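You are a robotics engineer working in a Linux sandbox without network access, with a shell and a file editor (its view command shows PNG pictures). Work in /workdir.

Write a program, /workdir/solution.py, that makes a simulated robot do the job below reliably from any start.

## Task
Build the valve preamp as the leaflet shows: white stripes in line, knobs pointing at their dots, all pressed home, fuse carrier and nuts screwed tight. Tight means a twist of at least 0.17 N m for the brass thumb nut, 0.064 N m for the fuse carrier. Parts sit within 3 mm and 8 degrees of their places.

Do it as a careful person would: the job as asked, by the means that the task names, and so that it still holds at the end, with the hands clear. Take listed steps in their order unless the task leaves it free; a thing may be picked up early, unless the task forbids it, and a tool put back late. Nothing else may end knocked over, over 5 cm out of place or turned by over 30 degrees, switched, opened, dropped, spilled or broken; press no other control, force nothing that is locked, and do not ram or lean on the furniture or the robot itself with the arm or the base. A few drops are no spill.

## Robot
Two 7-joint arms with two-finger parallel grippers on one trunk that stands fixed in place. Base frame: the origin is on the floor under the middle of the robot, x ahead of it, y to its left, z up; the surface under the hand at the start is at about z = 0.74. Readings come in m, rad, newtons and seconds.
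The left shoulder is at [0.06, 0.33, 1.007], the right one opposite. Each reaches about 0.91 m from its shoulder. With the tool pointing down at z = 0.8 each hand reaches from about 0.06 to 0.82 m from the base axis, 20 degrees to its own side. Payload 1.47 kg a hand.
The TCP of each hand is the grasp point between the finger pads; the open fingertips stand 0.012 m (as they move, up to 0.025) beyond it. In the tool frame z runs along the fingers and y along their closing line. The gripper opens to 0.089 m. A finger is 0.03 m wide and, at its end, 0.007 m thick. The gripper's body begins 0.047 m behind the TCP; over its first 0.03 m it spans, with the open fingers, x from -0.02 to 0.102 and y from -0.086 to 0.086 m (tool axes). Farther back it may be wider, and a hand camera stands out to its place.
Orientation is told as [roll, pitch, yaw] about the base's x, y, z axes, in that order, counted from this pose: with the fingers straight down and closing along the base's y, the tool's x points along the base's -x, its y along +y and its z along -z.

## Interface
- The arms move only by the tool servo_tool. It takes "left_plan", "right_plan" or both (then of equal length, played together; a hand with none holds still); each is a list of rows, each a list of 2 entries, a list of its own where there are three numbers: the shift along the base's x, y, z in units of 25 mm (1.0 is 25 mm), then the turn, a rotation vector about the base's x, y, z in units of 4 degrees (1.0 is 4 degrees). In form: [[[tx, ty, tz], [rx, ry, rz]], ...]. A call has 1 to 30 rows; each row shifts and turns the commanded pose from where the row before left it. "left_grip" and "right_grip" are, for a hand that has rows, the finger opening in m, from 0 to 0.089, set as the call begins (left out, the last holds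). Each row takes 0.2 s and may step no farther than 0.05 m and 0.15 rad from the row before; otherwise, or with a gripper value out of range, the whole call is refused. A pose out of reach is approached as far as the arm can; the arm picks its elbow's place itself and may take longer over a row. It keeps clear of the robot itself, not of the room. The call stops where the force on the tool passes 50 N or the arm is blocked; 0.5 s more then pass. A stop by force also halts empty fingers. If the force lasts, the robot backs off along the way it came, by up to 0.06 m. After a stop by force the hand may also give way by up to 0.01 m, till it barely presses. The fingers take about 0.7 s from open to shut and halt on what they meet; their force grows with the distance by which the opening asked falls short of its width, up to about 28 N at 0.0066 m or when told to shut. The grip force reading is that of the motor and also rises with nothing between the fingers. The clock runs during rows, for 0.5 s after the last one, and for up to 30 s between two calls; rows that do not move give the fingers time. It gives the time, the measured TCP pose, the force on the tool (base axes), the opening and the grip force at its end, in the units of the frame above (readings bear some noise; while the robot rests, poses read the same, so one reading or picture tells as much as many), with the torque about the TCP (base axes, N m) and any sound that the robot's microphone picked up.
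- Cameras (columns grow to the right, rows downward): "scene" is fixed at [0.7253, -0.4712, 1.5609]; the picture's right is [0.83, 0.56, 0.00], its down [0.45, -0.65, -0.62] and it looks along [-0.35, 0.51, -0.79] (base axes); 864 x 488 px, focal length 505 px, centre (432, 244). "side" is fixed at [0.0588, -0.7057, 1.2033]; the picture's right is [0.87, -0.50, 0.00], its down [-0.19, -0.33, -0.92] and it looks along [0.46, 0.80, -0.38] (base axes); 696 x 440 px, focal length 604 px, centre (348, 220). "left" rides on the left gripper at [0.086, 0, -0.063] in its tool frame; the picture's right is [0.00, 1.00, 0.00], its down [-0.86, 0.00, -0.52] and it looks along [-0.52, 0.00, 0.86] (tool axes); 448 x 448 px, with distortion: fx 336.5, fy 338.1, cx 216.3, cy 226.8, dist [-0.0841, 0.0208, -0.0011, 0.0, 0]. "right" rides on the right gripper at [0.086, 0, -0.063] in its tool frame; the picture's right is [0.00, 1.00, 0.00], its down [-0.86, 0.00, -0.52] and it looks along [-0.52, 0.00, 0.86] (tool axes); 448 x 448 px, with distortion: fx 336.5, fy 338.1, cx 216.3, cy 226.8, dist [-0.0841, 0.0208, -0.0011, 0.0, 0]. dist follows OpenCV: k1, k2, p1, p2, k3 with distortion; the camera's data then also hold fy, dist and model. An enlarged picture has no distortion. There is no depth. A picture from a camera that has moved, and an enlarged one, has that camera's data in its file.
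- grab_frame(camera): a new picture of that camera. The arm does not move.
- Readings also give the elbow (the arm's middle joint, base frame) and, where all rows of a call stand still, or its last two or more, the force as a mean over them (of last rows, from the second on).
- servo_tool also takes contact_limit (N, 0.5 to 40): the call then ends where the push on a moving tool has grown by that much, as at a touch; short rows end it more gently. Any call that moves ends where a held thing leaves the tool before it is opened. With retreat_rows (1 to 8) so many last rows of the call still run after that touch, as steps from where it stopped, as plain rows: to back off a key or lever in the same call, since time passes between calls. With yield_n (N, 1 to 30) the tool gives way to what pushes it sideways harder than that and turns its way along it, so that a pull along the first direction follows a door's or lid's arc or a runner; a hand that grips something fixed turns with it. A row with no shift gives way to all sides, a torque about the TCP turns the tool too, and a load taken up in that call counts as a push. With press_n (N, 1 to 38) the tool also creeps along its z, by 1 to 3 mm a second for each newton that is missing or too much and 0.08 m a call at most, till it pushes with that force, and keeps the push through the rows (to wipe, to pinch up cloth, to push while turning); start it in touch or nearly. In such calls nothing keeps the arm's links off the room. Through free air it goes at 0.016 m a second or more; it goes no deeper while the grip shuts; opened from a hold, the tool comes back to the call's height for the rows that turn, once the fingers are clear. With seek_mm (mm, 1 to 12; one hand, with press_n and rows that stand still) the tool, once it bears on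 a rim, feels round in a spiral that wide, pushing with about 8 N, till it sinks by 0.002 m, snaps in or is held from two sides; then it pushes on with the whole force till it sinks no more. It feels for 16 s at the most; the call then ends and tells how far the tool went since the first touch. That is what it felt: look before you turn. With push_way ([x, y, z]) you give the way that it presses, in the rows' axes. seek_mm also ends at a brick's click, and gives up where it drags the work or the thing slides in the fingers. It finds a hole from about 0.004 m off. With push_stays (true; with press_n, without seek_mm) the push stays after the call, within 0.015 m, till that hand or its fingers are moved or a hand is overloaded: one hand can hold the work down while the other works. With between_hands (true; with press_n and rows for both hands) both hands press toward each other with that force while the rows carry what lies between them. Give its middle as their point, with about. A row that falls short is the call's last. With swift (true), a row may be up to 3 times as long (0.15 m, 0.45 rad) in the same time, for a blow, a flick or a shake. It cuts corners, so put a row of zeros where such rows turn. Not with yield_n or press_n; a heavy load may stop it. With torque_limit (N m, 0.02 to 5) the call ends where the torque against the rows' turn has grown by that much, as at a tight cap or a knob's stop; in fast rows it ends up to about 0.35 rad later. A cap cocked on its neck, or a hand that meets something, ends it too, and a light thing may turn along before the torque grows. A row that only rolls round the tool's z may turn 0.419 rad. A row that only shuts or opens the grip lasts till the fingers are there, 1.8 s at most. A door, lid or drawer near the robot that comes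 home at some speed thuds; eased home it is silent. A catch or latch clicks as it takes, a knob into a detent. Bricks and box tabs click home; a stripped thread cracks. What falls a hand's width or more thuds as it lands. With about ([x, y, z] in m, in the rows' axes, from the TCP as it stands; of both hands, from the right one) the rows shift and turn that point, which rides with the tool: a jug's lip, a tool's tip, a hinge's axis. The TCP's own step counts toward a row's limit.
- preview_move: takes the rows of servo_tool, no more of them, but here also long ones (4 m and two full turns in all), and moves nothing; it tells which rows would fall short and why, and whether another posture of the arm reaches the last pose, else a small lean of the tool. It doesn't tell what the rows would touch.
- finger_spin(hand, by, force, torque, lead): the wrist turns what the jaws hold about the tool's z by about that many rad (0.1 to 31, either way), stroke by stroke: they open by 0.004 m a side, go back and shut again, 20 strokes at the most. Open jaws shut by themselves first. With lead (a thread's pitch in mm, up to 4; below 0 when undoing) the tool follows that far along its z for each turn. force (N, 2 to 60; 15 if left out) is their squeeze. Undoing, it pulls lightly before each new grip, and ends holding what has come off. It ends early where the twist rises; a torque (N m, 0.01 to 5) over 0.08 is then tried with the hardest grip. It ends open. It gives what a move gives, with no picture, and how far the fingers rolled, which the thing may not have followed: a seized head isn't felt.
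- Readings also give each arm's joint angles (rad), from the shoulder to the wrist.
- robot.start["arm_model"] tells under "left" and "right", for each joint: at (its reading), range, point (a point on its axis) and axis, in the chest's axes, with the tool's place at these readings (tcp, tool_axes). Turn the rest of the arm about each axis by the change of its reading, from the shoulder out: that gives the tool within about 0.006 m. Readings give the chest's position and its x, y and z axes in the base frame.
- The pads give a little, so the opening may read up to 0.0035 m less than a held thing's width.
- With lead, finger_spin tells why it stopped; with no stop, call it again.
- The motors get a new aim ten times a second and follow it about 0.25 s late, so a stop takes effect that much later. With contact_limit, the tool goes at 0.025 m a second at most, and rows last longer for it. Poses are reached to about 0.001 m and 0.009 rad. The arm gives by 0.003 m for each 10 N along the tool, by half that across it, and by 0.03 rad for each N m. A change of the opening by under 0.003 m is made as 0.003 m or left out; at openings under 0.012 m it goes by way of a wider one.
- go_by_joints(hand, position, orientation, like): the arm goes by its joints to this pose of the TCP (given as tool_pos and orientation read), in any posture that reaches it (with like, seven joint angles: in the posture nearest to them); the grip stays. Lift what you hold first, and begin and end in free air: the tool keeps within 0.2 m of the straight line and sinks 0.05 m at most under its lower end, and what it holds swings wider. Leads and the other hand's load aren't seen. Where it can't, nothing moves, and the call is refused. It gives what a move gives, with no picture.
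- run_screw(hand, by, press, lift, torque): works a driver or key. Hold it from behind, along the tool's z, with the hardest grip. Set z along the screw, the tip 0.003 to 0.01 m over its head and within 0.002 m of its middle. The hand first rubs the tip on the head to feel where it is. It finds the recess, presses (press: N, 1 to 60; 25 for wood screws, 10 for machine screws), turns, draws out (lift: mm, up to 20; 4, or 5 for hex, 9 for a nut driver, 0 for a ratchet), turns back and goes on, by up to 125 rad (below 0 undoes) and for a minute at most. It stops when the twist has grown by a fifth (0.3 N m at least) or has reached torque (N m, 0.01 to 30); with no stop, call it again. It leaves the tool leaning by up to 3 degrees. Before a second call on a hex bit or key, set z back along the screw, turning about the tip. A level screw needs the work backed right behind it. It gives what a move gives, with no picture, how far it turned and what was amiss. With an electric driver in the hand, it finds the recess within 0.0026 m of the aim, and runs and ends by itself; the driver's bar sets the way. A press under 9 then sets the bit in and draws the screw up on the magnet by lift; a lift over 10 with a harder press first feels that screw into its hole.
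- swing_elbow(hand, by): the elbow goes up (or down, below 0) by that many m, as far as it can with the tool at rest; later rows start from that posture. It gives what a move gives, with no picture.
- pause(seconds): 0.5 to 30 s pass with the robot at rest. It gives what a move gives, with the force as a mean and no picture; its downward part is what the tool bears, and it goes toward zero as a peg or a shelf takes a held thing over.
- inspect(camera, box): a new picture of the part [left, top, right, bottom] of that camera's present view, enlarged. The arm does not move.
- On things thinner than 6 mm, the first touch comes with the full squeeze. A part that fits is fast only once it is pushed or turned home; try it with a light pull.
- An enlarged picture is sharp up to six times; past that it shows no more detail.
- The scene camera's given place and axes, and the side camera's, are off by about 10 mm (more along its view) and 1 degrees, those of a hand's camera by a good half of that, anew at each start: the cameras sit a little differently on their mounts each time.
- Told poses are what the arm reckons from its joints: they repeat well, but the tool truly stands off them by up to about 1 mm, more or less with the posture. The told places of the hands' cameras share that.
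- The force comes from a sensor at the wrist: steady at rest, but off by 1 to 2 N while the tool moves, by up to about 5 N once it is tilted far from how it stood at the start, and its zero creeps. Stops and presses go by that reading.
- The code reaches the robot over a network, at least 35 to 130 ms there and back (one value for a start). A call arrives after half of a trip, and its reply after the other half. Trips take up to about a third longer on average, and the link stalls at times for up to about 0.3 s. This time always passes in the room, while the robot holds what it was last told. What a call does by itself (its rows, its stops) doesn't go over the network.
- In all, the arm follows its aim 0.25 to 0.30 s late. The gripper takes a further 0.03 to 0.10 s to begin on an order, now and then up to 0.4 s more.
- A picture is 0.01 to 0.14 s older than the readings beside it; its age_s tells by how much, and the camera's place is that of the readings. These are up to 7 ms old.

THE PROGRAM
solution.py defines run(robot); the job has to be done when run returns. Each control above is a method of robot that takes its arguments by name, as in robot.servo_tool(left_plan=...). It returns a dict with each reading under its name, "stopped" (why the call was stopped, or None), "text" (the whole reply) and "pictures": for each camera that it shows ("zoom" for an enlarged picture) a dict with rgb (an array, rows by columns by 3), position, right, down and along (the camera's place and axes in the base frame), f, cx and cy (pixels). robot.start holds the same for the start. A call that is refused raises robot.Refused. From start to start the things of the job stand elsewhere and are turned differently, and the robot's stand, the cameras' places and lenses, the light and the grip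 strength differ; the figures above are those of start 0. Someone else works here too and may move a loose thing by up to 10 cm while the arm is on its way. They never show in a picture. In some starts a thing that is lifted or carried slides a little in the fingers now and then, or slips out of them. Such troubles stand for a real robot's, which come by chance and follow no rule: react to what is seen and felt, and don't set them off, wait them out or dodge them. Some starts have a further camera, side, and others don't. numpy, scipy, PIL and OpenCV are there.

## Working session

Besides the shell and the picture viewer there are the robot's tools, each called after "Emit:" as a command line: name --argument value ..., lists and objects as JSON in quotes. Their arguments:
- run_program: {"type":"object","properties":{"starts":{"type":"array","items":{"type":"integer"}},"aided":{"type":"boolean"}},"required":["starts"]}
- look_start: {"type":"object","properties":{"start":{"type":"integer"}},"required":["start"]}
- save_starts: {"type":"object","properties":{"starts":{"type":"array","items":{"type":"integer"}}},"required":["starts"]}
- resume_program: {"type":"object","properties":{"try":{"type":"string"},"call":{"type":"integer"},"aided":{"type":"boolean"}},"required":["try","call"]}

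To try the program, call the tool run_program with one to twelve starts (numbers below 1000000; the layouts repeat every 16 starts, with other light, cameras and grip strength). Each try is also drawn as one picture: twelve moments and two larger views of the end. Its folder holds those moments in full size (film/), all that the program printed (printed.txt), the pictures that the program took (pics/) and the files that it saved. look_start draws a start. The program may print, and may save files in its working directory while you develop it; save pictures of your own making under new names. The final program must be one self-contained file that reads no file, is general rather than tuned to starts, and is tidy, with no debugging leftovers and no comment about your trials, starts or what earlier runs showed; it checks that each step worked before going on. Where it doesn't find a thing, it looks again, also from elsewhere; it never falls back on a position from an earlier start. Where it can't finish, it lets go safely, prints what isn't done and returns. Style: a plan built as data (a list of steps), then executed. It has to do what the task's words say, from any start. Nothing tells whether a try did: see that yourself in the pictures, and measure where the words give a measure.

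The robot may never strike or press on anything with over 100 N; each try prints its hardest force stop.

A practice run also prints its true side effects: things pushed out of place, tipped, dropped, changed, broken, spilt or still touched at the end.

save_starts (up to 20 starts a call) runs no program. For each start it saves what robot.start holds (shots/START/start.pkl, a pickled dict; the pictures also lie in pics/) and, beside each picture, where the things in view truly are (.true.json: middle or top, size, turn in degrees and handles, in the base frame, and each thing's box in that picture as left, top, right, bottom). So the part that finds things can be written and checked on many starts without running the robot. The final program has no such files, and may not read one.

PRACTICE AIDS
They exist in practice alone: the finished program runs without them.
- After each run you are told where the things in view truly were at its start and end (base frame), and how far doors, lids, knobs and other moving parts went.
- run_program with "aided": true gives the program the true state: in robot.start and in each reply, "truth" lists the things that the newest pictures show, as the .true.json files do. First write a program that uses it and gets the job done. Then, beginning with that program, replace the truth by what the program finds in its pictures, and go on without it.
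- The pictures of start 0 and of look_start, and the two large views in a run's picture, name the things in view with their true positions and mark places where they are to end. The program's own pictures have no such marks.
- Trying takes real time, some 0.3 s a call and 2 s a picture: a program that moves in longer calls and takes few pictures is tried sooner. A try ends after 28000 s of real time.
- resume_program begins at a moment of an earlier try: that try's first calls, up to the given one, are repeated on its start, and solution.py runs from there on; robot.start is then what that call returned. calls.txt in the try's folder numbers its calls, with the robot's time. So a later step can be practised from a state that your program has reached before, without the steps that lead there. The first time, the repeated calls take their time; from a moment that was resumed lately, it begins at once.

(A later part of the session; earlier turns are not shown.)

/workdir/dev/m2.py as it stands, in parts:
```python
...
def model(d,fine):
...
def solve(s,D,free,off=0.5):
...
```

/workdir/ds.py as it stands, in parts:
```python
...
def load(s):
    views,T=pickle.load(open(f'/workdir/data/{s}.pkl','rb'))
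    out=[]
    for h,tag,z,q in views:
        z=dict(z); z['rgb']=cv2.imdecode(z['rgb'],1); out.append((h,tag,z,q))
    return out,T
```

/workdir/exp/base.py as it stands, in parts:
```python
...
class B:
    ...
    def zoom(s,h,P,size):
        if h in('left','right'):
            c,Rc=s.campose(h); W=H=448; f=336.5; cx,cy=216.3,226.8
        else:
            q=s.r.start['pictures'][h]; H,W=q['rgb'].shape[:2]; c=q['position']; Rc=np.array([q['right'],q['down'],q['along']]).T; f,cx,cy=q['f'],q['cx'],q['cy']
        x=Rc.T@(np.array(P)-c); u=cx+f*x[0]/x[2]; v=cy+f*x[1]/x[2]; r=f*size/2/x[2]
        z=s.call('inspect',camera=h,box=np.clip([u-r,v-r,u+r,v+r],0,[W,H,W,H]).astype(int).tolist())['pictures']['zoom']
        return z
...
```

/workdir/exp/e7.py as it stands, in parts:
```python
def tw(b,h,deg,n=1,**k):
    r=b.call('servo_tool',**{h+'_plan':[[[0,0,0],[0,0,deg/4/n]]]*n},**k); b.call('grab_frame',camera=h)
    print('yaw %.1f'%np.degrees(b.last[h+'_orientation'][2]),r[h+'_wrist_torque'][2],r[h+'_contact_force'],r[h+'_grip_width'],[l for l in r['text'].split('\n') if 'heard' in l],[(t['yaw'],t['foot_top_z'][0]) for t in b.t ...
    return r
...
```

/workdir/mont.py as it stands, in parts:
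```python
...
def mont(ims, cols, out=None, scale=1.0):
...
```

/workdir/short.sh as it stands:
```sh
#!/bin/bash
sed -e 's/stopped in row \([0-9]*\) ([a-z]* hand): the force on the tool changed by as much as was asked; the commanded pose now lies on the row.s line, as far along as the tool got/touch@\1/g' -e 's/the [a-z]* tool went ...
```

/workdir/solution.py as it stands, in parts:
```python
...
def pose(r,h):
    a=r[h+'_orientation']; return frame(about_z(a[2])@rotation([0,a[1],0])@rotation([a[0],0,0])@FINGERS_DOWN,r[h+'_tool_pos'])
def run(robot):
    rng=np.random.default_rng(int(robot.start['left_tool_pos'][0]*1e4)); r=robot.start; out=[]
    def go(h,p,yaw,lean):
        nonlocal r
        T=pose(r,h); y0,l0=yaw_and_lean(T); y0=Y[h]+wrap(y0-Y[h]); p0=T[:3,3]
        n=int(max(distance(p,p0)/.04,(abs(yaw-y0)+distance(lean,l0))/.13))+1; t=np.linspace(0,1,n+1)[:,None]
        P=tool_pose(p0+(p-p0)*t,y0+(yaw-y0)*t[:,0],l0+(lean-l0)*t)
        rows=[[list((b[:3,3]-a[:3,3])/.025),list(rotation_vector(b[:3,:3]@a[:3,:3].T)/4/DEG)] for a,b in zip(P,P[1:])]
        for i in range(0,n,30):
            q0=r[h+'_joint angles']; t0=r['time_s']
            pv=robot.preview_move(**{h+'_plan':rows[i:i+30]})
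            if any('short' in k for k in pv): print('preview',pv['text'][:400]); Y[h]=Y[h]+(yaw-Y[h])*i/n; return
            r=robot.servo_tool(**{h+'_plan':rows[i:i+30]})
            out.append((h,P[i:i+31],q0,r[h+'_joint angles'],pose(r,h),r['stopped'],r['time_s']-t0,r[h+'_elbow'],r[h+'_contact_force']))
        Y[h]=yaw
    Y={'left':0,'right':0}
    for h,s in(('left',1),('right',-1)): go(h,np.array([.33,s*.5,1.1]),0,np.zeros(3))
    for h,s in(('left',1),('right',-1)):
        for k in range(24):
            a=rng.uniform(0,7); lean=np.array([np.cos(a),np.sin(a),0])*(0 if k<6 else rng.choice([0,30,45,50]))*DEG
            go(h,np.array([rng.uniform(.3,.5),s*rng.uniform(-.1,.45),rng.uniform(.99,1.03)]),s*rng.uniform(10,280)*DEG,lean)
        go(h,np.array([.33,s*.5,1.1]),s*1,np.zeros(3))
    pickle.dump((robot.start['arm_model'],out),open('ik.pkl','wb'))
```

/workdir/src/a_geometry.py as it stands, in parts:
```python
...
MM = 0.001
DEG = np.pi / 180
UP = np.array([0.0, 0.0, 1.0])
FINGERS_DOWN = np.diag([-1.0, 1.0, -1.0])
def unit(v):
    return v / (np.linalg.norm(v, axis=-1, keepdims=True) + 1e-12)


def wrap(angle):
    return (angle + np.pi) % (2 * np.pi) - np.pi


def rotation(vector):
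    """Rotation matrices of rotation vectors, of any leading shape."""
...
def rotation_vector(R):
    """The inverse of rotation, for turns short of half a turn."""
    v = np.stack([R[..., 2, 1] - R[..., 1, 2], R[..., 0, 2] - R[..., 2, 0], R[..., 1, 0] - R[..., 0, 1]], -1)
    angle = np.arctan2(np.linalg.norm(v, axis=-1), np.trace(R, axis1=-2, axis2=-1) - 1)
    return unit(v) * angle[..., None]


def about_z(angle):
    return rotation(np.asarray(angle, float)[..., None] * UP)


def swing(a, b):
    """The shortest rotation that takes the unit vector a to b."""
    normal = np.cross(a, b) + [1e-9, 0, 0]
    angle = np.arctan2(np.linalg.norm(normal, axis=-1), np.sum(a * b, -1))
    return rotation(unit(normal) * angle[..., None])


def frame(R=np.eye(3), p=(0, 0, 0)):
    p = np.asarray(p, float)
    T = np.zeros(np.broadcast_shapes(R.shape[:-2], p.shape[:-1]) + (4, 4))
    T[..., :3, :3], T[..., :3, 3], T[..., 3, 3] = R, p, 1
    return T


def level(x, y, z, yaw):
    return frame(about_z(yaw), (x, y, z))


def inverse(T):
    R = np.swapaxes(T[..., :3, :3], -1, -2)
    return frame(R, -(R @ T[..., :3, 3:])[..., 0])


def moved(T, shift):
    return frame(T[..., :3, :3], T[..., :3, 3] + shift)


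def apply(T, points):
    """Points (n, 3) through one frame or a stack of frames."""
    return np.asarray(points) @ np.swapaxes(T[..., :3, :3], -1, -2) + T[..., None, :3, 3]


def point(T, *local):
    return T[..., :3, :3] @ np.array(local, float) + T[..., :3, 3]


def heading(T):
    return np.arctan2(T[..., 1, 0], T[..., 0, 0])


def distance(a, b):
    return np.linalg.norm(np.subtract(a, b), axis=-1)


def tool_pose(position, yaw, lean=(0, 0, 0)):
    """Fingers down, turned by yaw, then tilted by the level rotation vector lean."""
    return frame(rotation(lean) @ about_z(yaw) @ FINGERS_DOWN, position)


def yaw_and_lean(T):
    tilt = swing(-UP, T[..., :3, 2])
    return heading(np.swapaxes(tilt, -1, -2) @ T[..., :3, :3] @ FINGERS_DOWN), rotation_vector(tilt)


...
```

Emit:
run_program --starts '[3]'

```text
start 3: the program ran to its end; ended at 219 s after 112 calls; force stops 0; side effects: none; picture: runs/018_start3/film.png
truly, at the start (base frame, m): preamp chassis middle [0.643, 0.047, 0.834], turned -87.0 degrees; black valve guard middle [0.659, -0.312, 0.766], turned 3.0 degrees; small valve middle [0.571, 0.223, 0.767], turned 103.0 degrees; small valve middle [0.733, 0.272, 0.791], turned -87.0 degrees; large valve middle [0.663, 0.268, 0.799], turned -87.0 degrees; red input transformer middle [0.505, 0.196, 0.769], turned 54.0 degrees; blue capacitor middle [0.613, -0.174, 0.793], turned -87.0 degrees; screening can middle [0.623, 0.403, 0.771], turned -35.0 degrees; brass thumb nut middle [0.47, 0.295, 0.76], turned -65.0 degrees; blue capacitor middle [0.683, -0.171, 0.793], turned -87.0 degrees; screening can middle [0.529, 0.356, 0.771], turned -149.0 degrees; brass thumb nut middle [0.611, 0.338, 0.76], turned -4.0 degrees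; fuse carrier middle [0.537, -0.14, 0.761], turned 70.0 degrees; red pointer knob middle [0.588, -0.223, 0.761], turned 176.0 degrees; blue pointer knob middle [0.73, -0.191, 0.761], turned 45.0 degrees; yellow pointer knob middle [0.513, -0.223, 0.761], turned -45.0 degrees
truly, at the end (base frame, m): preamp chassis middle [0.643, 0.047, 0.834], turned -87.0 degrees; black valve guard middle [0.659, -0.312, 0.766], turned 3.0 degrees; small valve middle [0.571, 0.223, 0.767], turned 103.0 degrees; small valve middle [0.733, 0.272, 0.791], turned -87.0 degrees; large valve middle [0.663, 0.268, 0.799], turned -87.0 degrees; red input transformer middle [0.505, 0.196, 0.769], turned 54.0 degrees; blue capacitor middle [0.613, -0.174, 0.793], turned -87.0 degrees; screening can middle [0.623, 0.403, 0.771], turned -35.0 degrees; brass thumb nut middle [0.47, 0.295, 0.76], turned -65.0 degrees; blue capacitor middle [0.683, -0.171, 0.793], turned -87.0 degrees; screening can middle [0.529, 0.356, 0.771], turned -149.0 degrees; brass thumb nut middle [0.611, 0.338, 0.76], turned -4.0 degrees; fuse carrier middle [0.537, -0.14, 0.761], turned 70.0 degrees; red pointer knob middle [0.588, -0.223, 0.761], turned 176.0 degrees; blue pointer knob middle [0.73, -0.191, 0.761], turned 45.0 degrees; yellow pointer knob middle [0.513, -0.223, 0.761], turned -45.0 degrees
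```

```bash
cd /workdir && cat > src/b_arm.py <<'E'


# ---------------------------------------------------------------- arm kinematics

class Arm:
    """Forward and differential kinematics of one arm, for stacks of postures."""

    def __init__(self, model, chest):
        self.at = np.array(model['at'])
        self.low, self.high = np.array(model['range']).T
        self.points = np.array(model['point'])
        self.axes = unit(np.array(model['axis']))
        self.tool = frame(np.array(model['tool_axes']).T, model['tcp'])
        self.chest = chest

    def forward(self, q):
        """Tool frames, joint points and joint axes."""
        R = rotation((q - self.at)[..., None] * self.axes)
        links = frame(R, self.points - (R @ self.points[..., None])[..., 0])
        chain = [self.chest @ links[:, 0]]
        for j in range(1, 7):
            chain.append(chain[-1] @ links[:, j])
        chain = np.stack(chain, 1)
        points = (chain[..., :3, :3] @ self.points[..., None])[..., 0] + chain[..., :3, 3]
        axes = (chain[..., :3, :3] @ self.axes[..., None])[..., 0]
        return chain[:, -1] @ self.tool, points, axes

    def step(self, q, goal):
        """One damped least-squares step, and the error before it."""
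        T, points, axes = self.forward(q)
        turn = rotation_vector(goal[:, :3, :3] @ np.swapaxes(T[:, :3, :3], 1, 2))
        error = np.concatenate([goal[:, :3, 3] - T[:, :3, 3], W * turn], 1)
        J = np.concatenate([np.cross(axes, T[:, None, :3, 3] - points), W * axes], 2)
        gain = np.linalg.solve(np.swapaxes(J, 1, 2) @ J + 1e-4 * np.eye(6), error[..., None])
        return q + np.clip((J @ gain)[..., 0], -0.4, 0.4), np.linalg.norm(error, axis=1)
W=0.3
E
cat > dev/t_ik.py <<'E'
import pickle,sys
exec(open('/workdir/src/a_geometry.py').read()+open('/workdir/src/b_arm.py').read())
np.set_printoptions(precision=2,suppress=True,linewidth=200)
M,out=pickle.load(open('/workdir/runs/018_start3/ik.pkl','rb'))
A={h:Arm(M[h],frame(p=(0,0,1.007))) for h in M if h in('left','right')}
for h,P,q0,q1,T,st,dt,el,F in out:
    q=np.array([q0])
    for g in P[1:]:
        for _ in range(3): q,e=A[h].step(q,g[None])
    y,l=yaw_and_lean(P[-1])
    print(h[0],len(P)-1,'%.1f'%dt,'yaw %4d'%(y/DEG),(l[:2]/DEG).round(),np.array(q1),q[0]-q1,'err %.1f'%(distance(T[:3,3],P[-1,:3,3])*1e3),'el %.2f'%el[2],st or '')
E
python3 dev/t_ik.py; cat runs/018_start3/printed.txt
```

```text
l 9 3.3 yaw    0 [0. 0.] [ 0.81 -0.97 -0.76  2.09 -0.62  1.81 -2.99] [-0.38  0.24  0.12  0.03  0.21 -0.17 -0.26] err 0.7 el 1.20 
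r 8 3.0 yaw    0 [0. 0.] [ 0.98 -1.1  -0.76  2.07 -0.72  1.92 -2.87] [ 0.   -0.01  0.   -0.   -0.    0.01  0.  ] err 1.4 el 1.17 
l 30 6.7 yaw -141 [0. 0.] [ 0.17 -0.29  0.54  2.19  0.15  1.21  1.32] [-0.06 -0.01  0.06 -0.    0.03  0.01 -0.02] err 1.8 el 1.30 
l 1 1.6 yaw -133 [0. 0.] [ 0.16 -0.26  0.58  2.17  0.15  1.19  1.47] [ 0.    0.    0.01 -0.   -0.    0.    0.01] err 3.0 el 1.30 
l 27 6.1 yaw   26 [0. 0.] [ 0.27 -0.12 -0.3   2.07 -0.03  1.19 -2.69] [ 0.   -0.01  0.    0.01 -0.01 -0.01  0.01] err 1.0 el 1.30 
l 24 5.4 yaw -161 [0. 0.] [-0.12 -0.46  0.04  2.34  0.01  1.26  0.24] [ 0.01 -0.   -0.01  0.    0.   -0.01 -0.  ] err 1.0 el 1.29 
l 9 2.5 yaw  137 [0. 0.] [ 0.07 -0.83 -0.28  2.56 -0.2   1.4  -0.84] [-0.03  0.01  0.02  0.    0.01 -0.01 -0.01] err 1.2 el 1.24 
l 11 2.8 yaw   59 [0. 0.] [ 0.54 -0.17 -0.42  2.11 -0.08  1.19 -1.95] [ 0.02 -0.   -0.02 -0.   -0.    0.   -0.  ] err 0.3 el 1.30 
l 26 6.0 yaw -113 [0. 0.] [ 0.79  0.25  0.07  1.62 -0.02  1.28  2.01] [ 0.03 -0.01 -0.04  0.02  0.02 -0.02 -0.01] err 1.6 el 1.28 
l 15 3.7 yaw -171 [49. 11.] [ 0.9   0.5   0.11  1.3  -0.35  2.17  1.09] [-0.04  0.01  0.06 -0.   -0.02  0.01  0.02] err 1.7 el 1.24 
l 4 1.6 yaw  165 [49.  7.] [ 0.73  0.5   0.11  1.31 -0.55  2.06  0.53] [-0. -0.  0.  0. -0. -0. -0.] err 0.8 el 1.24 
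l 22 5.0 yaw   28 [29.  6.] [ 0.58  0.81  0.52  0.83 -0.58  2.05 -1.74] [-0.    0.    0.01  0.   -0.02  0.    0.  ] err 1.0 el 1.18 
l 8 2.4 yaw   29 [-26.  15.] [-0.27  0.25  0.78  1.81  0.37  1.18 -2.26] [-0.04  0.01  0.04 -0.   -0.01 -0.    0.  ] err 0.5 el 1.28 
l 25 5.7 yaw -179 [0. 0.] [-0.86 -0.53  0.55  2.33  0.28  1.28 -0.45] [ 0.03  0.01 -0.03  0.01 -0.02 -0.01  0.02] err 1.7 el 1.28 
l 26 5.8 yaw   42 [10. 49.] [-0.5   0.18  0.69  1.85 -0.09  2.02 -2.15] [-0.04  0.01  0.04 -0.   -0.    0.    0.01] err 0.8 el 1.29 
l 24 5.5 yaw  179 [-18.  24.] [-0.04  0.3   0.67  1.62  0.31  1.46  0.54] [ 0.02 -0.01 -0.03  0.    0.02  0.   -0.01] err 1.0 el 1.27 
l 13 3.2 yaw -116 [0. 0.] [-0.14 -0.79  0.58  2.49  0.41  1.36  1.32] [ 0.    0.01 -0.   -0.   -0.    0.    0.  ] err 0.8 el 1.24 
l 30 6.7 yaw   63 [33. 27.] [ 0.08  0.09  0.33  1.89 -0.34  1.84 -1.58] [-0.02  0.    0.02  0.   -0.   -0.    0.01] err 0.7 el 1.29 
l 2 1.0 yaw   51 [35. 29.] [ 0.08  0.14  0.33  1.85 -0.38  1.87 -1.79] [ 0.    0.01  0.   -0.   -0.    0.    0.  ] err 1.6 el 1.29 
l 30 6.7 yaw -141 [-20.  39.] [ 0.01 -0.14  0.25  2.17  0.51  1.72  0.83] [-0.01  0.    0.01 -0.   -0.   -0.    0.  ] err 1.2 el 1.30 
l 1 0.8 yaw -136 [-22.  40.] [ 0.01 -0.15  0.25  2.19  0.54  1.72  0.91] [-0.  0.  0. -0. -0.  0.  0.] err 1.5 el 1.30 
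l 24 5.4 yaw   94 [0. 0.] [ 0.34  0.03  0.51  1.89 -0.01  1.23 -0.64] [-0.01  0.    0.01  0.   -0.   -0.    0.  ] err 1.3 el 1.30 
l 12 3.3 yaw  120 [40. 21.] [-0.03 -0.39  0.23  2.35 -0.52  1.68 -0.8 ] [ 0.04  0.01 -0.03 -0.   -0.01  0.01  0.01] err 1.2 el 1.30 
l 10 2.6 yaw  121 [-17. -25.] [ 0.2  -0.62 -0.32  2.62  0.22  0.72 -1.25] [-0.01 -0.    0.01  0.    0.01  0.   -0.  ] err 1.5 el 1.27 
l 18 4.3 yaw   21 [ 12. -27.] [ 0.27 -1.09 -0.21  2.87 -0.56  0.95 -2.4 ] [ 0.    0.01 -0.01 -0.01 -0.   -0.    0.  ] err 2.1 el 1.19 
l 13 3.2 yaw   42 [-40.  20.] [ 0.67  0.2  -0.56  1.78  0.82  1.56 -2.47] [ 0.03 -0.   -0.03  0.01  0.01 -0.   -0.01] err 1.6 el 1.28 
l 17 4.1 yaw   74 [45.  0.] [ 0.71 -0.26 -0.27  2.31 -0.75  1.53 -1.17] [ 0.07 -0.   -0.06 -0.01 -0.01  0.02  0.01] err 0.9 el 1.30 
l 8 2.2 yaw   35 [42. 16.] [ 0.72 -0.56 -0.45  2.45 -0.78  1.79 -2.07] [-0.03  0.01  0.02 -0.    0.01 -0.01 -0.01] err 1.3 el 1.28 
l 9 2.6 yaw   56 [0. 0.] [ 0.83 -0.39 -0.6   2.19 -0.23  1.29 -1.81] [ 0.   -0.   -0.    0.01  0.   -0.01 -0.01] err 1.0 el 1.29 
l 7 2.0 yaw   57 [0. 0.] [ 0.57 -0.82 -0.7   2.12 -0.49  1.69 -2.16] [ 0.01  0.   -0.   -0.   -0.    0.01  0.01] err 0.8 el 1.24 
r 5 2.5 yaw  -29 [0. 0.] [ 1.03 -0.9  -0.96  2.24 -0.7   1.54 -2.29] [ 0. -0.  0. -0.  0. -0. -0.] err 0.5 el 1.21 
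r 21 4.9 yaw  175 [0. 0.] [ 0.94  0.01  0.07  1.9  -0.    1.24  1.1 ] [ 0.04 -0.01 -0.05  0.01  0.   -0.01 -0.01] err 1.5 el 1.30 
r 15 3.6 yaw  -77 [0. 0.] [ 0.88 -0.04  0.05  1.93  0.01  1.25 -0.87] [ 0.03  0.   -0.03 -0.   -0.    0.    0.01] err 0.7 el 1.30 
r 12 3.9 yaw  -32 [0. 0.] [ 0.68 -0.87 -0.72  2.4  -0.54  1.48 -2.37] [-0.07  0.04  0.03 -0.    0.05 -0.03 -0.05] err 1.3 el 1.23 
r 9 3.2 yaw  -65 [0. 0.] [ 0.96  0.02 -0.51  1.85  0.02  1.26 -1.55] [ 0.03  0.01 -0.03 -0.   -0.    0.    0.01] err 3.0 el 1.30 
r 6 2.7 yaw  -27 [0. 0.] [ 0.84 -0.13 -0.62  2.07 -0.08  1.17 -2.39] [ 0.02 -0.   -0.02 -0.   -0.01  0.   -0.01] err 2.1 el 1.30 
r 10 2.8 yaw  -22 [44. 24.] [ 1.15 -0.   -0.5   2.06  0.97  1.15 -2.54] [-0.03  0.    0.03  0.    0.01  0.   -0.01] err 0.5 el 1.30 
r 10 2.6 yaw  -21 [-29.   9.] [ 0.9  -0.37 -0.43  2.27 -0.48  1.62 -2.15] [ 0.01  0.   -0.01 -0.   -0.01  0.    0.01] err 0.5 el 1.30 
r 19 5.3 yaw -130 [0. 0.] [1.   0.01 0.02 1.87 0.01 1.28 0.15] [ 0.01 -0.   -0.    0.   -0.01 -0.    0.01] err 0.9 el 1.30 
r 22 5.1 yaw  111 [39. 22.] [ 0.6  -0.28 -0.42  2.27  0.63  1.45  1.22] [-0.01  0.    0.01 -0.    0.    0.   -0.  ] err 1.2 el 1.30 
r 22 5.0 yaw -148 [ 26. -37.] [ 0.47 -1.03 -0.87  2.79 -0.22  0.6  -0.71] [-0.01  0.01  0.01  0.    0.02 -0.01 -0.01] err 1.3 el 1.19 
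r 19 4.4 yaw  121 [0. 0.] [ 0.38 -0.1  -0.04  2.06 -0.01  1.18  1.36] [ 0.    0.   -0.01 -0.    0.01 -0.   -0.01] err 1.3 el 1.30 
r 18 4.3 yaw -106 [0. 0.] [ 0.65 -0.08  0.12  1.95  0.01  1.28 -0.51] [ 0.03 -0.   -0.03  0.    0.   -0.   -0.  ] err 0.2 el 1.30 
r 13 3.3 yaw  -39 [-26. -16.] [ 0.78  0.13  0.26  1.84 -0.49  1.46 -1.28] [ 0.01 -0.   -0.01  0.   -0.   -0.01 -0.  ] err 0.7 el 1.29 
r 13 3.2 yaw  -20 [43. 12.] [ 0.75 -0.42 -0.62  2.41  0.59  1.22 -2.84] [-0.09  0.03  0.08 -0.01  0.04  0.03 -0.03] err 0.5 el 1.29 
r 30 6.8 yaw  174 [  3. -26.] [-0.31 -1.22  0.2   2.84  0.37  1.09 -0.2 ] [-0.   -0.    0.01  0.    0.    0.   -0.  ] err 1.1 el 1.16 
r 16 4.6 yaw   86 [-19. -46.] [ 0.04 -1.85 -0.24  3.16 -0.62  1.03  1.75] [-0.74 -0.06  0.63 -0.    1.29  0.04 -0.85] err 2.5 el 0.98 
r 8 2.4 yaw   90 [0. 0.] [ 0.41 -0.45 -0.44  2.32 -0.2   1.25  1.62] [ 0.02 -0.01 -0.01  0.01 -0.01 -0.    0.01] err 0.8 el 1.29 
r 23 5.2 yaw -102 [0. 0.] [ 1.05  0.21 -0.33  1.71  0.07  1.24 -0.66] [-0.02 -0.01  0.03  0.01 -0.   -0.01  0.01] err 1.3 el 1.28 
r 25 5.7 yaw  122 [49. 12.] [ 1.12 -0.25 -0.27  2.37  1.02  0.75  1.15] [ 0.01  0.   -0.01  0.    0.   -0.   -0.01] err 1.4 el 1.30 
r 14 3.4 yaw  175 [0. 0.] [ 0.71 -0.54 -0.55  2.31 -0.28  1.32  0.37] [ 0.   -0.   -0.    0.   -0.01 -0.    0.  ] err 0.8 el 1.28 
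r 7 2.1 yaw  159 [ 12. -28.] [ 0.7  -1.05  0.07  2.92 -0.17  0.8   1.2 ] [ 0.01 -0.01 -0.02  0.01 -0.01 -0.    0.  ] err 0.3 el 1.20 
r 13 3.2 yaw -150 [29.  8.] [ 1.2  -0.76 -1.09  2.25 -0.13  1.32 -0.22] [-0.02  0.01  0.02  0.01  0.01 -0.01 -0.01] err 1.7 el 1.24 
r 9 2.4 yaw -120 [-0. 30.] [ 1.34 -0.64 -1.14  2.05 -0.38  1.91 -0.64] [ 0.01 -0.01 -0.   -0.   -0.   -0.    0.01] err 1.4 el 1.26 
r 22 5.2 yaw  107 [0. 0.] [ 1.39  0.19 -0.58  1.75  0.11  1.24  2.05] [-0.03 -0.    0.03 -0.   -0.01  0.    0.01] err 0.7 el 1.29 
r 27 6.3 yaw  -57 [0. 0.] [ 1.4  -1.44 -0.65  2.01 -0.92  2.29 -1.55] [ 0.01 -0.01  0.01  0.   -0.    0.01  0.  ] err 1.0 el 1.09 
```

```bash
cd /workdir
cat > src/b_arm.py <<'E'


# ---------------------------------------------------------------- the arm and the room it needs

HOME_POSTURE = np.array([-0.5, -0.5, 0.0, 2.0, 0.0, 1.64, 0.0])
FULL_OPENING = 0.089
PAD_HALF_WIDTH = 0.016
PAD_LENGTH = 0.037
CAMERA_MOUNT = frame(np.array([[0, 1, 0], [-0.8552, 0, -0.5183], [-0.5183, 0, 0.8552]]).T, (0.086, 0, -0.063))


class Arm:
    """Kinematics of one arm; follow() moves the joints the way the servo does."""

    def __init__(self, model, chest):
        self.at = np.array(model['at'])
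        self.low, self.high = np.array(model['range']).T
        self.points = np.array(model['point'])
        self.axes = unit(np.array(model['axis']))
        self.tool = frame(np.array(model['tool_axes']).T, model['tcp'])
        self.chest = chest
        self.shoulder = point(chest, *self.points[0])

    def forward(self, q):
        """The tool's frame, and a point and the axis of each joint."""
        R = rotation((q - self.at)[:, None] * self.axes)
        chain = frame(R, self.points - (R @ self.points[..., None])[..., 0])
        chain[0] = self.chest @ chain[0]
        for j in range(1, 7):
            chain[j] = chain[j - 1] @ chain[j]
        points = (chain[:, :3, :3] @ self.points[..., None])[..., 0] + chain[:, :3, 3]
        return chain[-1] @ self.tool, points, (chain[:, :3, :3] @ self.axes[..., None])[..., 0]

    def follow(self, q, poses, room):
        """The joints at the end of these tool poses, or None if the arm can't go that way."""
        forearm = []
        for goal in poses:
            for _ in range(6):
                T, points, axes = self.forward(q)
                error = np.r_[goal[:3, 3] - T[:3, 3], 0.3 * rotation_vector(goal[:3, :3] @ T[:3, :3].T)]
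                if np.linalg.norm(error) < 1.5 * MM:
                    break
                J = np.c_[np.cross(axes, T[:3, 3] - points), 0.3 * axes]
                q = q + np.clip(J @ np.linalg.solve(J.T @ J + 1e-4 * np.eye(6), error), -0.2, 0.2)
            else:
                return None
            if np.any(q < self.low + 0.12) or np.any(q > self.high - 0.12):
                return None
            forearm.append(np.linspace(points[3], points[5], 5))
        return q if room.distance(np.array(forearm)).min() > 0.065 else None

    def spare_reach(self, T):
        """How much farther the arm could stretch, or cross to the other arm's side."""
        along = T[..., :3, 2]
        wrist = T[..., :3, 3] - 0.247 * along
        axial = np.sum((wrist - self.shoulder) * along, -1)
        radial = distance(wrist - axial[..., None] * along, self.shoulder)
        side = np.sign(self.shoulder[1])
        crossing = 0.27 + np.minimum(side * wrist[..., 1], side * T[..., 1, 3])
        return np.minimum(0.649 - np.hypot(axial, radial - 0.076), crossing)


def finger_angle(opening):
    return np.arcsin((opening / 2 - 0.009) / 0.055)


def tip_depth(opening):
    """How far the fingertips stand beyond the TCP."""
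    return 0.055 * np.cos(finger_angle(opening)) - 0.030


def grid(*axes):
    return np.stack(np.meshgrid(*axes, indexing='ij'), -1).reshape(-1, len(axes))


def finger_spheres(opening):
    """Rows of x, y, z, radius in the tool's frame that cover both fingers."""
    face, tip, bend = opening / 2, tip_depth(opening), finger_angle(opening) + 24.5 * DEG
    elbow = np.array([0, 0.035 + 0.052 * np.sin(bend), -0.091 + 0.052 * np.cos(bend), 0.009])
    finger = np.vstack([
        grid([-PAD_HALF_WIDTH, PAD_HALF_WIDTH], [face, face + 0.007], [tip], [0]),
        grid(np.linspace(-0.0125, 0.0125, 5), [face + 0.0035], [tip - 0.0035], [0.0035]),
        grid([-0.0125, 0.0125], [face + 0.0035], tip - np.array([0.012, 0.023, 0.035]), [0.0035]),
        grid([-0.0065, 0, 0.0065], [face + 0.010], tip - np.array([0.0135, 0.025, 0.037]), [0.0035]),
        np.linspace([0, face + 0.011, tip - 0.045, 0.009], elbow, 6),
        np.linspace(elbow, [0, 0.035, -0.091, 0.009], 4)[1:3]])
    return np.vstack([finger, finger * [1, -1, 1, 1]])


HOUSING_SPHERES = np.vstack([
    grid([-0.015, 0, 0.015], np.linspace(-0.039, 0.039, 5), [-0.056], [0.013]),
    grid([-0.012, 0.012], [-0.03, 0, 0.03], [-0.085, -0.12], [0.023]),
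    grid([-0.05], [-0.011, 0.011], [-0.088, -0.112], [0.011]),
    grid([0.082, 0.099], [-0.009, 0.009], [-0.08], [0.015]),
    [[0.094, 0, -0.072, 0.014], [0.094, 0, -0.092, 0.016], [0.06, 0, -0.105, 0.014]],
    grid([0], [0], [-0.16, -0.2, -0.25], [0.055])])


def hand_spheres(opening):
    return np.vstack([finger_spheres(opening), HOUSING_SPHERES])


def prism(T, half_x, half_y, top, rounding=0.0, slope=0.0):
    """A solid with upright sides, from the table up to a top that may rise along its x."""
    return [T[0, 3], T[1, 3], heading(T), half_x, half_y, rounding, top, slope]


class Room:
    """Everything on the table as prisms, so that the way straight up is always free."""

    def __init__(self, prisms):
        self.prisms = np.array(prisms, np.float32).reshape(-1, 8)

    def distance(self, points):
        points = np.asarray(points, np.float32)
        x, y, z = points[..., 0], points[..., 1], points[..., 2]
        nearest = z - np.float32(TABLE)
        low, high = points.reshape(-1, 3).min(0), points.reshape(-1, 3).max(0)
        for cx, cy, yaw, half_x, half_y, rounding, top, slope in self.prisms:
            gap = np.maximum(np.maximum(low[:2] - (cx, cy), (cx, cy) - high[:2]), 0)
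            if np.hypot(*gap) > np.hypot(half_x, half_y) + rounding + 0.08:
                continue
            c, s = np.cos(yaw), np.sin(yaw)
            u, v = (x - cx) * c + (y - cy) * s, (y - cy) * c - (x - cx) * s
            side = corner_distance(np.abs(u) - half_x, np.abs(v) - half_y) - rounding
            above = (z - top - slope * np.clip(u, -half_x, half_x)) / np.hypot(1, slope)
            nearest = np.minimum(nearest, corner_distance(side, above))
        return nearest

    def clearance(self, T, spheres):
        """The least gap between the room and these spheres, carried by each frame of T."""
        return (self.distance(apply(T, spheres[:, :3])) - spheres[:, 3]).min(-1)

    def clear_above(self, T, spheres, margin=0.018):
        """The least lift of each frame that leaves the spheres this margin."""
        lifts = np.arange(0, 0.34, 0.015)
        needed = np.full(len(T), lifts[-1])
        left = np.arange(len(T))
        for lift in lifts:
            free = self.clearance(moved(T[left], lift * UP), spheres) > margin
            needed[left[free]] = lift
            left = left[~free]
            if not len(left):
                break
        return needed


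def corner_distance(a, b):
    return np.sqrt(np.maximum(a, 0) ** 2 + np.maximum(b, 0) ** 2) + np.minimum(np.maximum(a, b), 0)


def straight(start, goal, step=0.03, turn=0.13, extra_yaw=0.0):
    """Tool poses from just after start to goal."""
    (yaw, lean), (goal_yaw, goal_lean) = yaw_and_lean(start), yaw_and_lean(goal)
    spin = wrap(goal_yaw - yaw) + extra_yaw
    count = int(max(distance(start[:3, 3], goal[:3, 3]) / step, (abs(spin) + distance(lean, goal_lean)) / turn)) + 1
    t = np.arange(1, count + 1) / count
    position = start[:3, 3] + t[:, None] * (goal[:3, 3] - start[:3, 3])
    return tool_pose(position, yaw + t * spin, lean + t[:, None] * (goal_lean - lean))


def route(arm, q, start, goal, spheres, room):
    """Tool poses over the room's things from start to goal and the joints there, or None."""
    spin = wrap(yaw_and_lean(goal)[0] - yaw_and_lean(start)[0])
    middle = (start[:3, 3] + goal[:3, 3]) / 2
    inward = unit((arm.shoulder - middle) * [1, 0.5, 0])
    for bulge in (0, 0.08, -0.08, 0.16):
        for extra_yaw in (0, -2 * np.pi * np.sign(spin)):
            line = np.concatenate([start[None], straight(start, goal, 0.02, 0.11, extra_yaw)])
            line = moved(line, bulge * np.sin(np.linspace(0, np.pi, len(line)))[:, None] * inward)
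            height = ndimage.maximum_filter1d(line[:, 2, 3] + room.clear_above(line, spheres), 3)
            line[:, 2, 3] = np.minimum(np.maximum.accumulate(height), np.maximum.accumulate(height[::-1])[::-1])
            corners = [start, *line, goal]
            poses = np.concatenate([straight(a, b) for a, b in zip(corners, corners[1:])])
            if arm.spare_reach(poses).min() > 0.005:
                end = arm.follow(q, poses, room)
                if end is not None:
                    return poses, end
    return None
E
cat > src/c_hand.py <<'E'


# ---------------------------------------------------------------- moving a hand and taking pictures

class Trouble(Exception):
    """Something didn't go as planned; the step is tried again after a new look."""


class Link:
    """The robot, and its newest readings."""

    def __init__(self, robot):
        self.robot = robot
        self.readings = robot.start

    def call(self, control, **arguments):
        try:
            reply = getattr(self.robot, control)(**arguments)
        except self.robot.Refused as refusal:
            raise Trouble(f'{control} was refused: {refusal}') from None
        if 'left_tool_pos' in reply:
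            self.readings = reply
        return reply


class Hand:
    """One arm with its gripper and camera."""

    def __init__(self, link, side):
        start = link.robot.start
        self.link, self.side = link, side
        self.arm = Arm(start['arm_model'][side], frame(np.array(start['chest axes']).T, start['chest position']))
        self.home = self.arm.forward(HOME_POSTURE)[0]
        self.lens = start['pictures'][side]
        self.mount_error = np.zeros(7)
        self.load = np.zeros((0, 4))

    def reading(self, name):
        return np.array(self.link.readings[f'{self.side}_{name}'])

    @property
    def pose(self):
        roll, pitch, yaw = self.reading('orientation')
        R = about_z(yaw) @ rotation([0, pitch, 0]) @ rotation([roll, 0, 0]) @ FINGERS_DOWN
        return frame(R, self.reading('tool_pos'))

    @property
    def joints(self):
        return self.reading('joint angles')

    @property
    def opening(self):
        return float(self.reading('grip_width'))

    @property
    def spheres(self):
        return np.vstack([hand_spheres(self.opening), self.load])

    def play(self, poses=(), grip=None, wait=0, rest=1, **options):
        """Goes through the poses after `wait` still rows and before `rest` more; gives the last reply."""
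        chain = [self.pose] * (wait + 1) + list(poses)
        chain += chain[-1:] * rest
        rows = [[((b[:3, 3] - a[:3, 3]) / 0.025).tolist(),
                 (rotation_vector(b[:3, :3] @ a[:3, :3].T) / (4 * DEG)).tolist()] for a, b in zip(chain, chain[1:])]
        if grip is not None:
            options[f'{self.side}_grip'] = float(np.clip(grip, 0, FULL_OPENING))
        for first in range(0, len(rows), 30):
            reply = self.link.call('servo_tool', **{f'{self.side}_plan': rows[first:first + 30]}, **options)
            if reply['stopped']:
                break
        return reply

    def move(self, poses, **options):
        """A move through free air, which nothing should stop."""
        reply = self.play(poses, **options)
        if reply['stopped']:
            raise Trouble(f'the {self.side} hand was stopped: {reply["stopped"]}')
        if distance(self.pose[:3, 3], poses[-1][:3, 3]) > 0.008:
            raise Trouble(f'the {self.side} hand fell short')

    def settle(self, goal):
        """Takes out what is left of the error at a pose."""
        for _ in range(2):
            turn = rotation_vector(goal[:3, :3] @ self.pose[:3, :3].T)
            if distance(self.pose[:3, 3], goal[:3, 3]) < 0.6 * MM and np.linalg.norm(turn) < 0.4 * DEG:
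                break
            self.move(straight(self.pose, goal))

    def grip(self, opening):
        self.play(grip=opening, rest=5)

    def feel(self, goal, limit, step=0.005):
        """Goes straight to the goal; True if a touch ended the move before it."""
        reply = self.play(straight(self.pose, goal, step), contact_limit=limit)
        if reply['stopped'] and 'force on the tool changed' not in reply['stopped']:
            raise Trouble(f'the {self.side} hand was stopped: {reply["stopped"]}')
        return bool(reply['stopped'])

    def travel(self, goal, room, **options):
        way = route(self.arm, self.joints, self.pose, goal, self.spheres, room)
        if way is None:
            raise Trouble(f'the {self.side} hand has no way there')
        self.move(way[0], **options)

    def park(self, room):
        """Brings the arm home, out of the other's way, and into its usual posture."""
        if np.abs(self.joints - HOME_POSTURE).max() < 0.15:
            return
        way = route(self.arm, self.joints, self.pose, self.home, self.spheres, room)
        if way is None:
            self.play(straight(self.pose, moved(self.pose, max(1.08 - self.pose[2, 3], 0) * UP)))
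        else:
            self.move(way[0])
        yaw = float(yaw_and_lean(self.home)[0])
        self.link.call('go_by_joints', hand=self.side, position=self.home[:3, 3].tolist(),
                       orientation=[0.0, 0.0, yaw], like=HOME_POSTURE.tolist())

    def picture(self, box):
        shot = self.link.call('inspect', camera=self.side, box=[int(edge) for edge in box])['pictures']['zoom']
        return View(shot, self)

    def zoom(self, target, size):
        """An enlarged picture of a square of this size round the target."""
        local = point(inverse(self.pose @ CAMERA_MOUNT @ small_motion(self.mount_error)), *target)
        width, focal = self.lens['rgb'].shape[1], self.lens['f']
        half = min(max(focal * size / 2 / local[2], width / 12), width / 2)
        centre = np.clip(local[:2] / local[2] * focal + (self.lens['cx'], self.lens['cy']), half, width - half)
        return self.picture(np.r_[centre - half, centre + half])

    def tiles(self):
        """The whole view in four enlarged pictures."""
        width = self.lens['rgb'].shape[1]
        return [self.picture(np.r_[corner, corner + 0.53 * width]) for corner in grid(*[[0, 0.47 * width]] * 2)]


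def small_motion(x):
    return frame(rotation(x[3:6]), x[:3])


def viewing_pose(eye, target, yaw):
    """The tool pose near this yaw that puts the camera at the eye and aims it at the target."""
    upright = about_z(yaw) @ FINGERS_DOWN
    R = swing(upright @ CAMERA_MOUNT[:3, 2], unit(np.subtract(target, eye))) @ upright
    return frame(R, eye - R @ CAMERA_MOUNT[:3, 3])
E
cat > exp/e10.py <<'E'
import pickle
TABLE=0.74
class View:
    def __init__(s,shot,hand):
        z=dict(shot); z['rgb']=cv2.imencode('.png',z['rgb'])[1]; s.d=(hand.side,z,hand.pose,hand.opening)
def run(robot):
    link=Link(robot); H={s:Hand(link,s) for s in('left','right')}; T=robot.start['truth']; out=[]
    ch=[t for t in T if 'chassis' in t['name']][0]; C=np.array([*ch['centre'][:2],.752])
    room=Room([prism(level(*C,ch['yaw']*DEG),.152,.097,.917),prism(level(C[0]+.31,C[1],0,0),.17,.26,.93,0,1.0),prism(level(*C,0),.3,.5,.85)])
    for h in H.values(): h.grip(0.089); h.park(room); print(h.joints,h.pose[:3,3])
    def add(tag,vs): out.extend((tag,v.d) for v in vs)
    for h,s in((H['left'],1),(H['right'],-1)):
        h.travel(viewing_pose(np.array([.33,s*.1,1.2]),[.53,s*.03,.75],0),room); add('first',h.tiles())
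        for dx,dy,tx,ty,yaw in((-.17,.13,-.04,.16,0),(-.17,.38,-.04,.33,0),(.08,.38,-.01,.33,170),(.08,.13,-.01,.16,170)):
            try:
                h.travel(viewing_pose(C+[dx,s*dy,.42],C+[tx,s*ty,0],s*yaw*DEG),room); add('survey',h.tiles())
            except Trouble as e: print('survey',dx,dy,e)
        def look(tag,P,size,dist,angles,beta=33):
            for a in angles:
                for off,b in((0,beta),(25,beta),(-25,beta),(0,beta+10),(0,beta-10),(50,beta),(-50,beta),(0,beta+20),(0,beta-20)):
                    al=a*DEG; eye=P+dist*np.array([np.sin(b*DEG)*np.cos(al),np.sin(b*DEG)*np.sin(al),np.cos(b*DEG)])
                    G=viewing_pose(eye,P,al+np.pi+off*DEG)
                    if h.arm.spare_reach(G)<.015 or room.clearance(G,h.spheres)<.02: continue
                    try: h.travel(G,room); add(tag,[h.zoom(P,size)]); break
                    except Trouble as e: pass
                else: print('no view',tag,a)
        look('cal',C+[0,s*.03,.06],.26,.29,[s*x for x in(330,240,180+30)],28)
        look('cal',C+[0,s*.05,.06],.2,.26,[s*x for x in(120,)],35)
        for k,t in enumerate(T):
            P=np.array(t['centre'])
            if 'chassis' in t['name'] or 'guard' in t['name'] or (P[1]-C[1])*s<0: continue
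            look(k,P,max(t['size'])+.04,.24,[s*x for x in((210,300,80) if k%2 else (80,300,210))])
        h.park(room)
    pickle.dump((out,T,link.call('grab_frame',camera='scene')['truth'],{s:{k:v for k,v in H[s].lens.items() if k!='rgb'} for s in H}),open('views.pkl','wb'))
E
cat src/a_geometry.py src/b_arm.py src/c_hand.py exp/e10.py > solution.py
```

```text
(no output)
```

Emit:
run_program --starts '[19]' --aided true

```text
start 19: the program ran to its end; ended at 362 s after 171 calls; force stops 0; side effects: none; picture: runs/019_start19/film.png
truly, at the start (base frame, m): preamp chassis middle [0.643, 0.047, 0.834], turned -87.0 degrees; black valve guard middle [0.659, -0.312, 0.766], turned 3.0 degrees; small valve middle [0.571, 0.223, 0.767], turned 103.0 degrees; small valve middle [0.733, 0.272, 0.791], turned -87.0 degrees; large valve middle [0.663, 0.268, 0.799], turned -87.0 degrees; red input transformer middle [0.505, 0.196, 0.769], turned 54.0 degrees; blue capacitor middle [0.613, -0.174, 0.793], turned -87.0 degrees; screening can middle [0.623, 0.403, 0.771], turned -35.0 degrees; brass thumb nut middle [0.47, 0.295, 0.76], turned -65.0 degrees; blue capacitor middle [0.683, -0.171, 0.793], turned -87.0 degrees; screening can middle [0.529, 0.356, 0.771], turned -149.0 degrees; brass thumb nut middle [0.611, 0.338, 0.76], turned -4.0 degrees; fuse carrier middle [0.537, -0.14, 0.761], turned 70.0 degrees; red pointer knob middle [0.588, -0.223, 0.761], turned 176.0 degrees; blue pointer knob middle [0.73, -0.191, 0.761], turned 45.0 degrees; yellow pointer knob middle [0.513, -0.223, 0.761], turned -45.0 degrees
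truly, at the end (base frame, m): preamp chassis middle [0.643, 0.047, 0.834], turned -87.0 degrees; black valve guard middle [0.659, -0.312, 0.766], turned 3.0 degrees; small valve middle [0.571, 0.223, 0.767], turned 103.0 degrees; small valve middle [0.733, 0.272, 0.791], turned -87.0 degrees; large valve middle [0.663, 0.268, 0.799], turned -87.0 degrees; red input transformer middle [0.505, 0.196, 0.769], turned 54.0 degrees; blue capacitor middle [0.613, -0.174, 0.793], turned -87.0 degrees; screening can middle [0.623, 0.403, 0.771], turned -35.0 degrees; brass thumb nut middle [0.47, 0.295, 0.76], turned -65.0 degrees; blue capacitor middle [0.683, -0.171, 0.793], turned -87.0 degrees; screening can middle [0.529, 0.356, 0.771], turned -149.0 degrees; brass thumb nut middle [0.611, 0.338, 0.76], turned -4.0 degrees; fuse carrier middle [0.537, -0.14, 0.761], turned 70.0 degrees; red pointer knob middle [0.588, -0.223, 0.761], turned 176.0 degrees; blue pointer knob middle [0.73, -0.191, 0.761], turned 45.0 degrees; yellow pointer knob middle [0.513, -0.223, 0.761], turned -45.0 degrees
[-0.518 -0.501  0.01   2.002  0.007  1.639 -0.01 ] [0.339  0.4825 1.1435]
[-0.517 -0.499  0.009  2.     0.009  1.639 -0.01 ] [ 0.3397 -0.483   1.144 ]
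no view 2 300
no view 2 210
no view 5 300
```

```bash
cd /workdir && cat > ds.py <<'E'
import pickle, cv2, numpy as np, glob
def load(s):
    views,T=pickle.load(open(f'/workdir/data/{s}.pkl','rb'))
    out=[]
    for h,tag,z,q in views:
        z=dict(z); z['rgb']=cv2.imdecode(z['rgb'],1); out.append((h,tag,z,q))
    return out,T
def load2(s):
    "-> list of (tag, side, shot, tool pose, opening), truth at start, truth at end, lenses"
    out,T,T1,L=pickle.load(open(sorted(glob.glob(f'/workdir/runs/*_start{s}/views.pkl'))[-1],'rb'))
    return [(tag,side,{**z,'rgb':cv2.imdecode(z['rgb'],1)},P,w) for tag,(side,z,P,w) in out],T,T1,L
E
python3 - <<'E'
from ds import *; from mont import mont
V,T,_,_=load2(19)
mont([v[2]['rgb'][...,::-1] for v in V if not isinstance(v[0],str)],8,'v/a.png',0.53)
E
```

```text
(no output)
```

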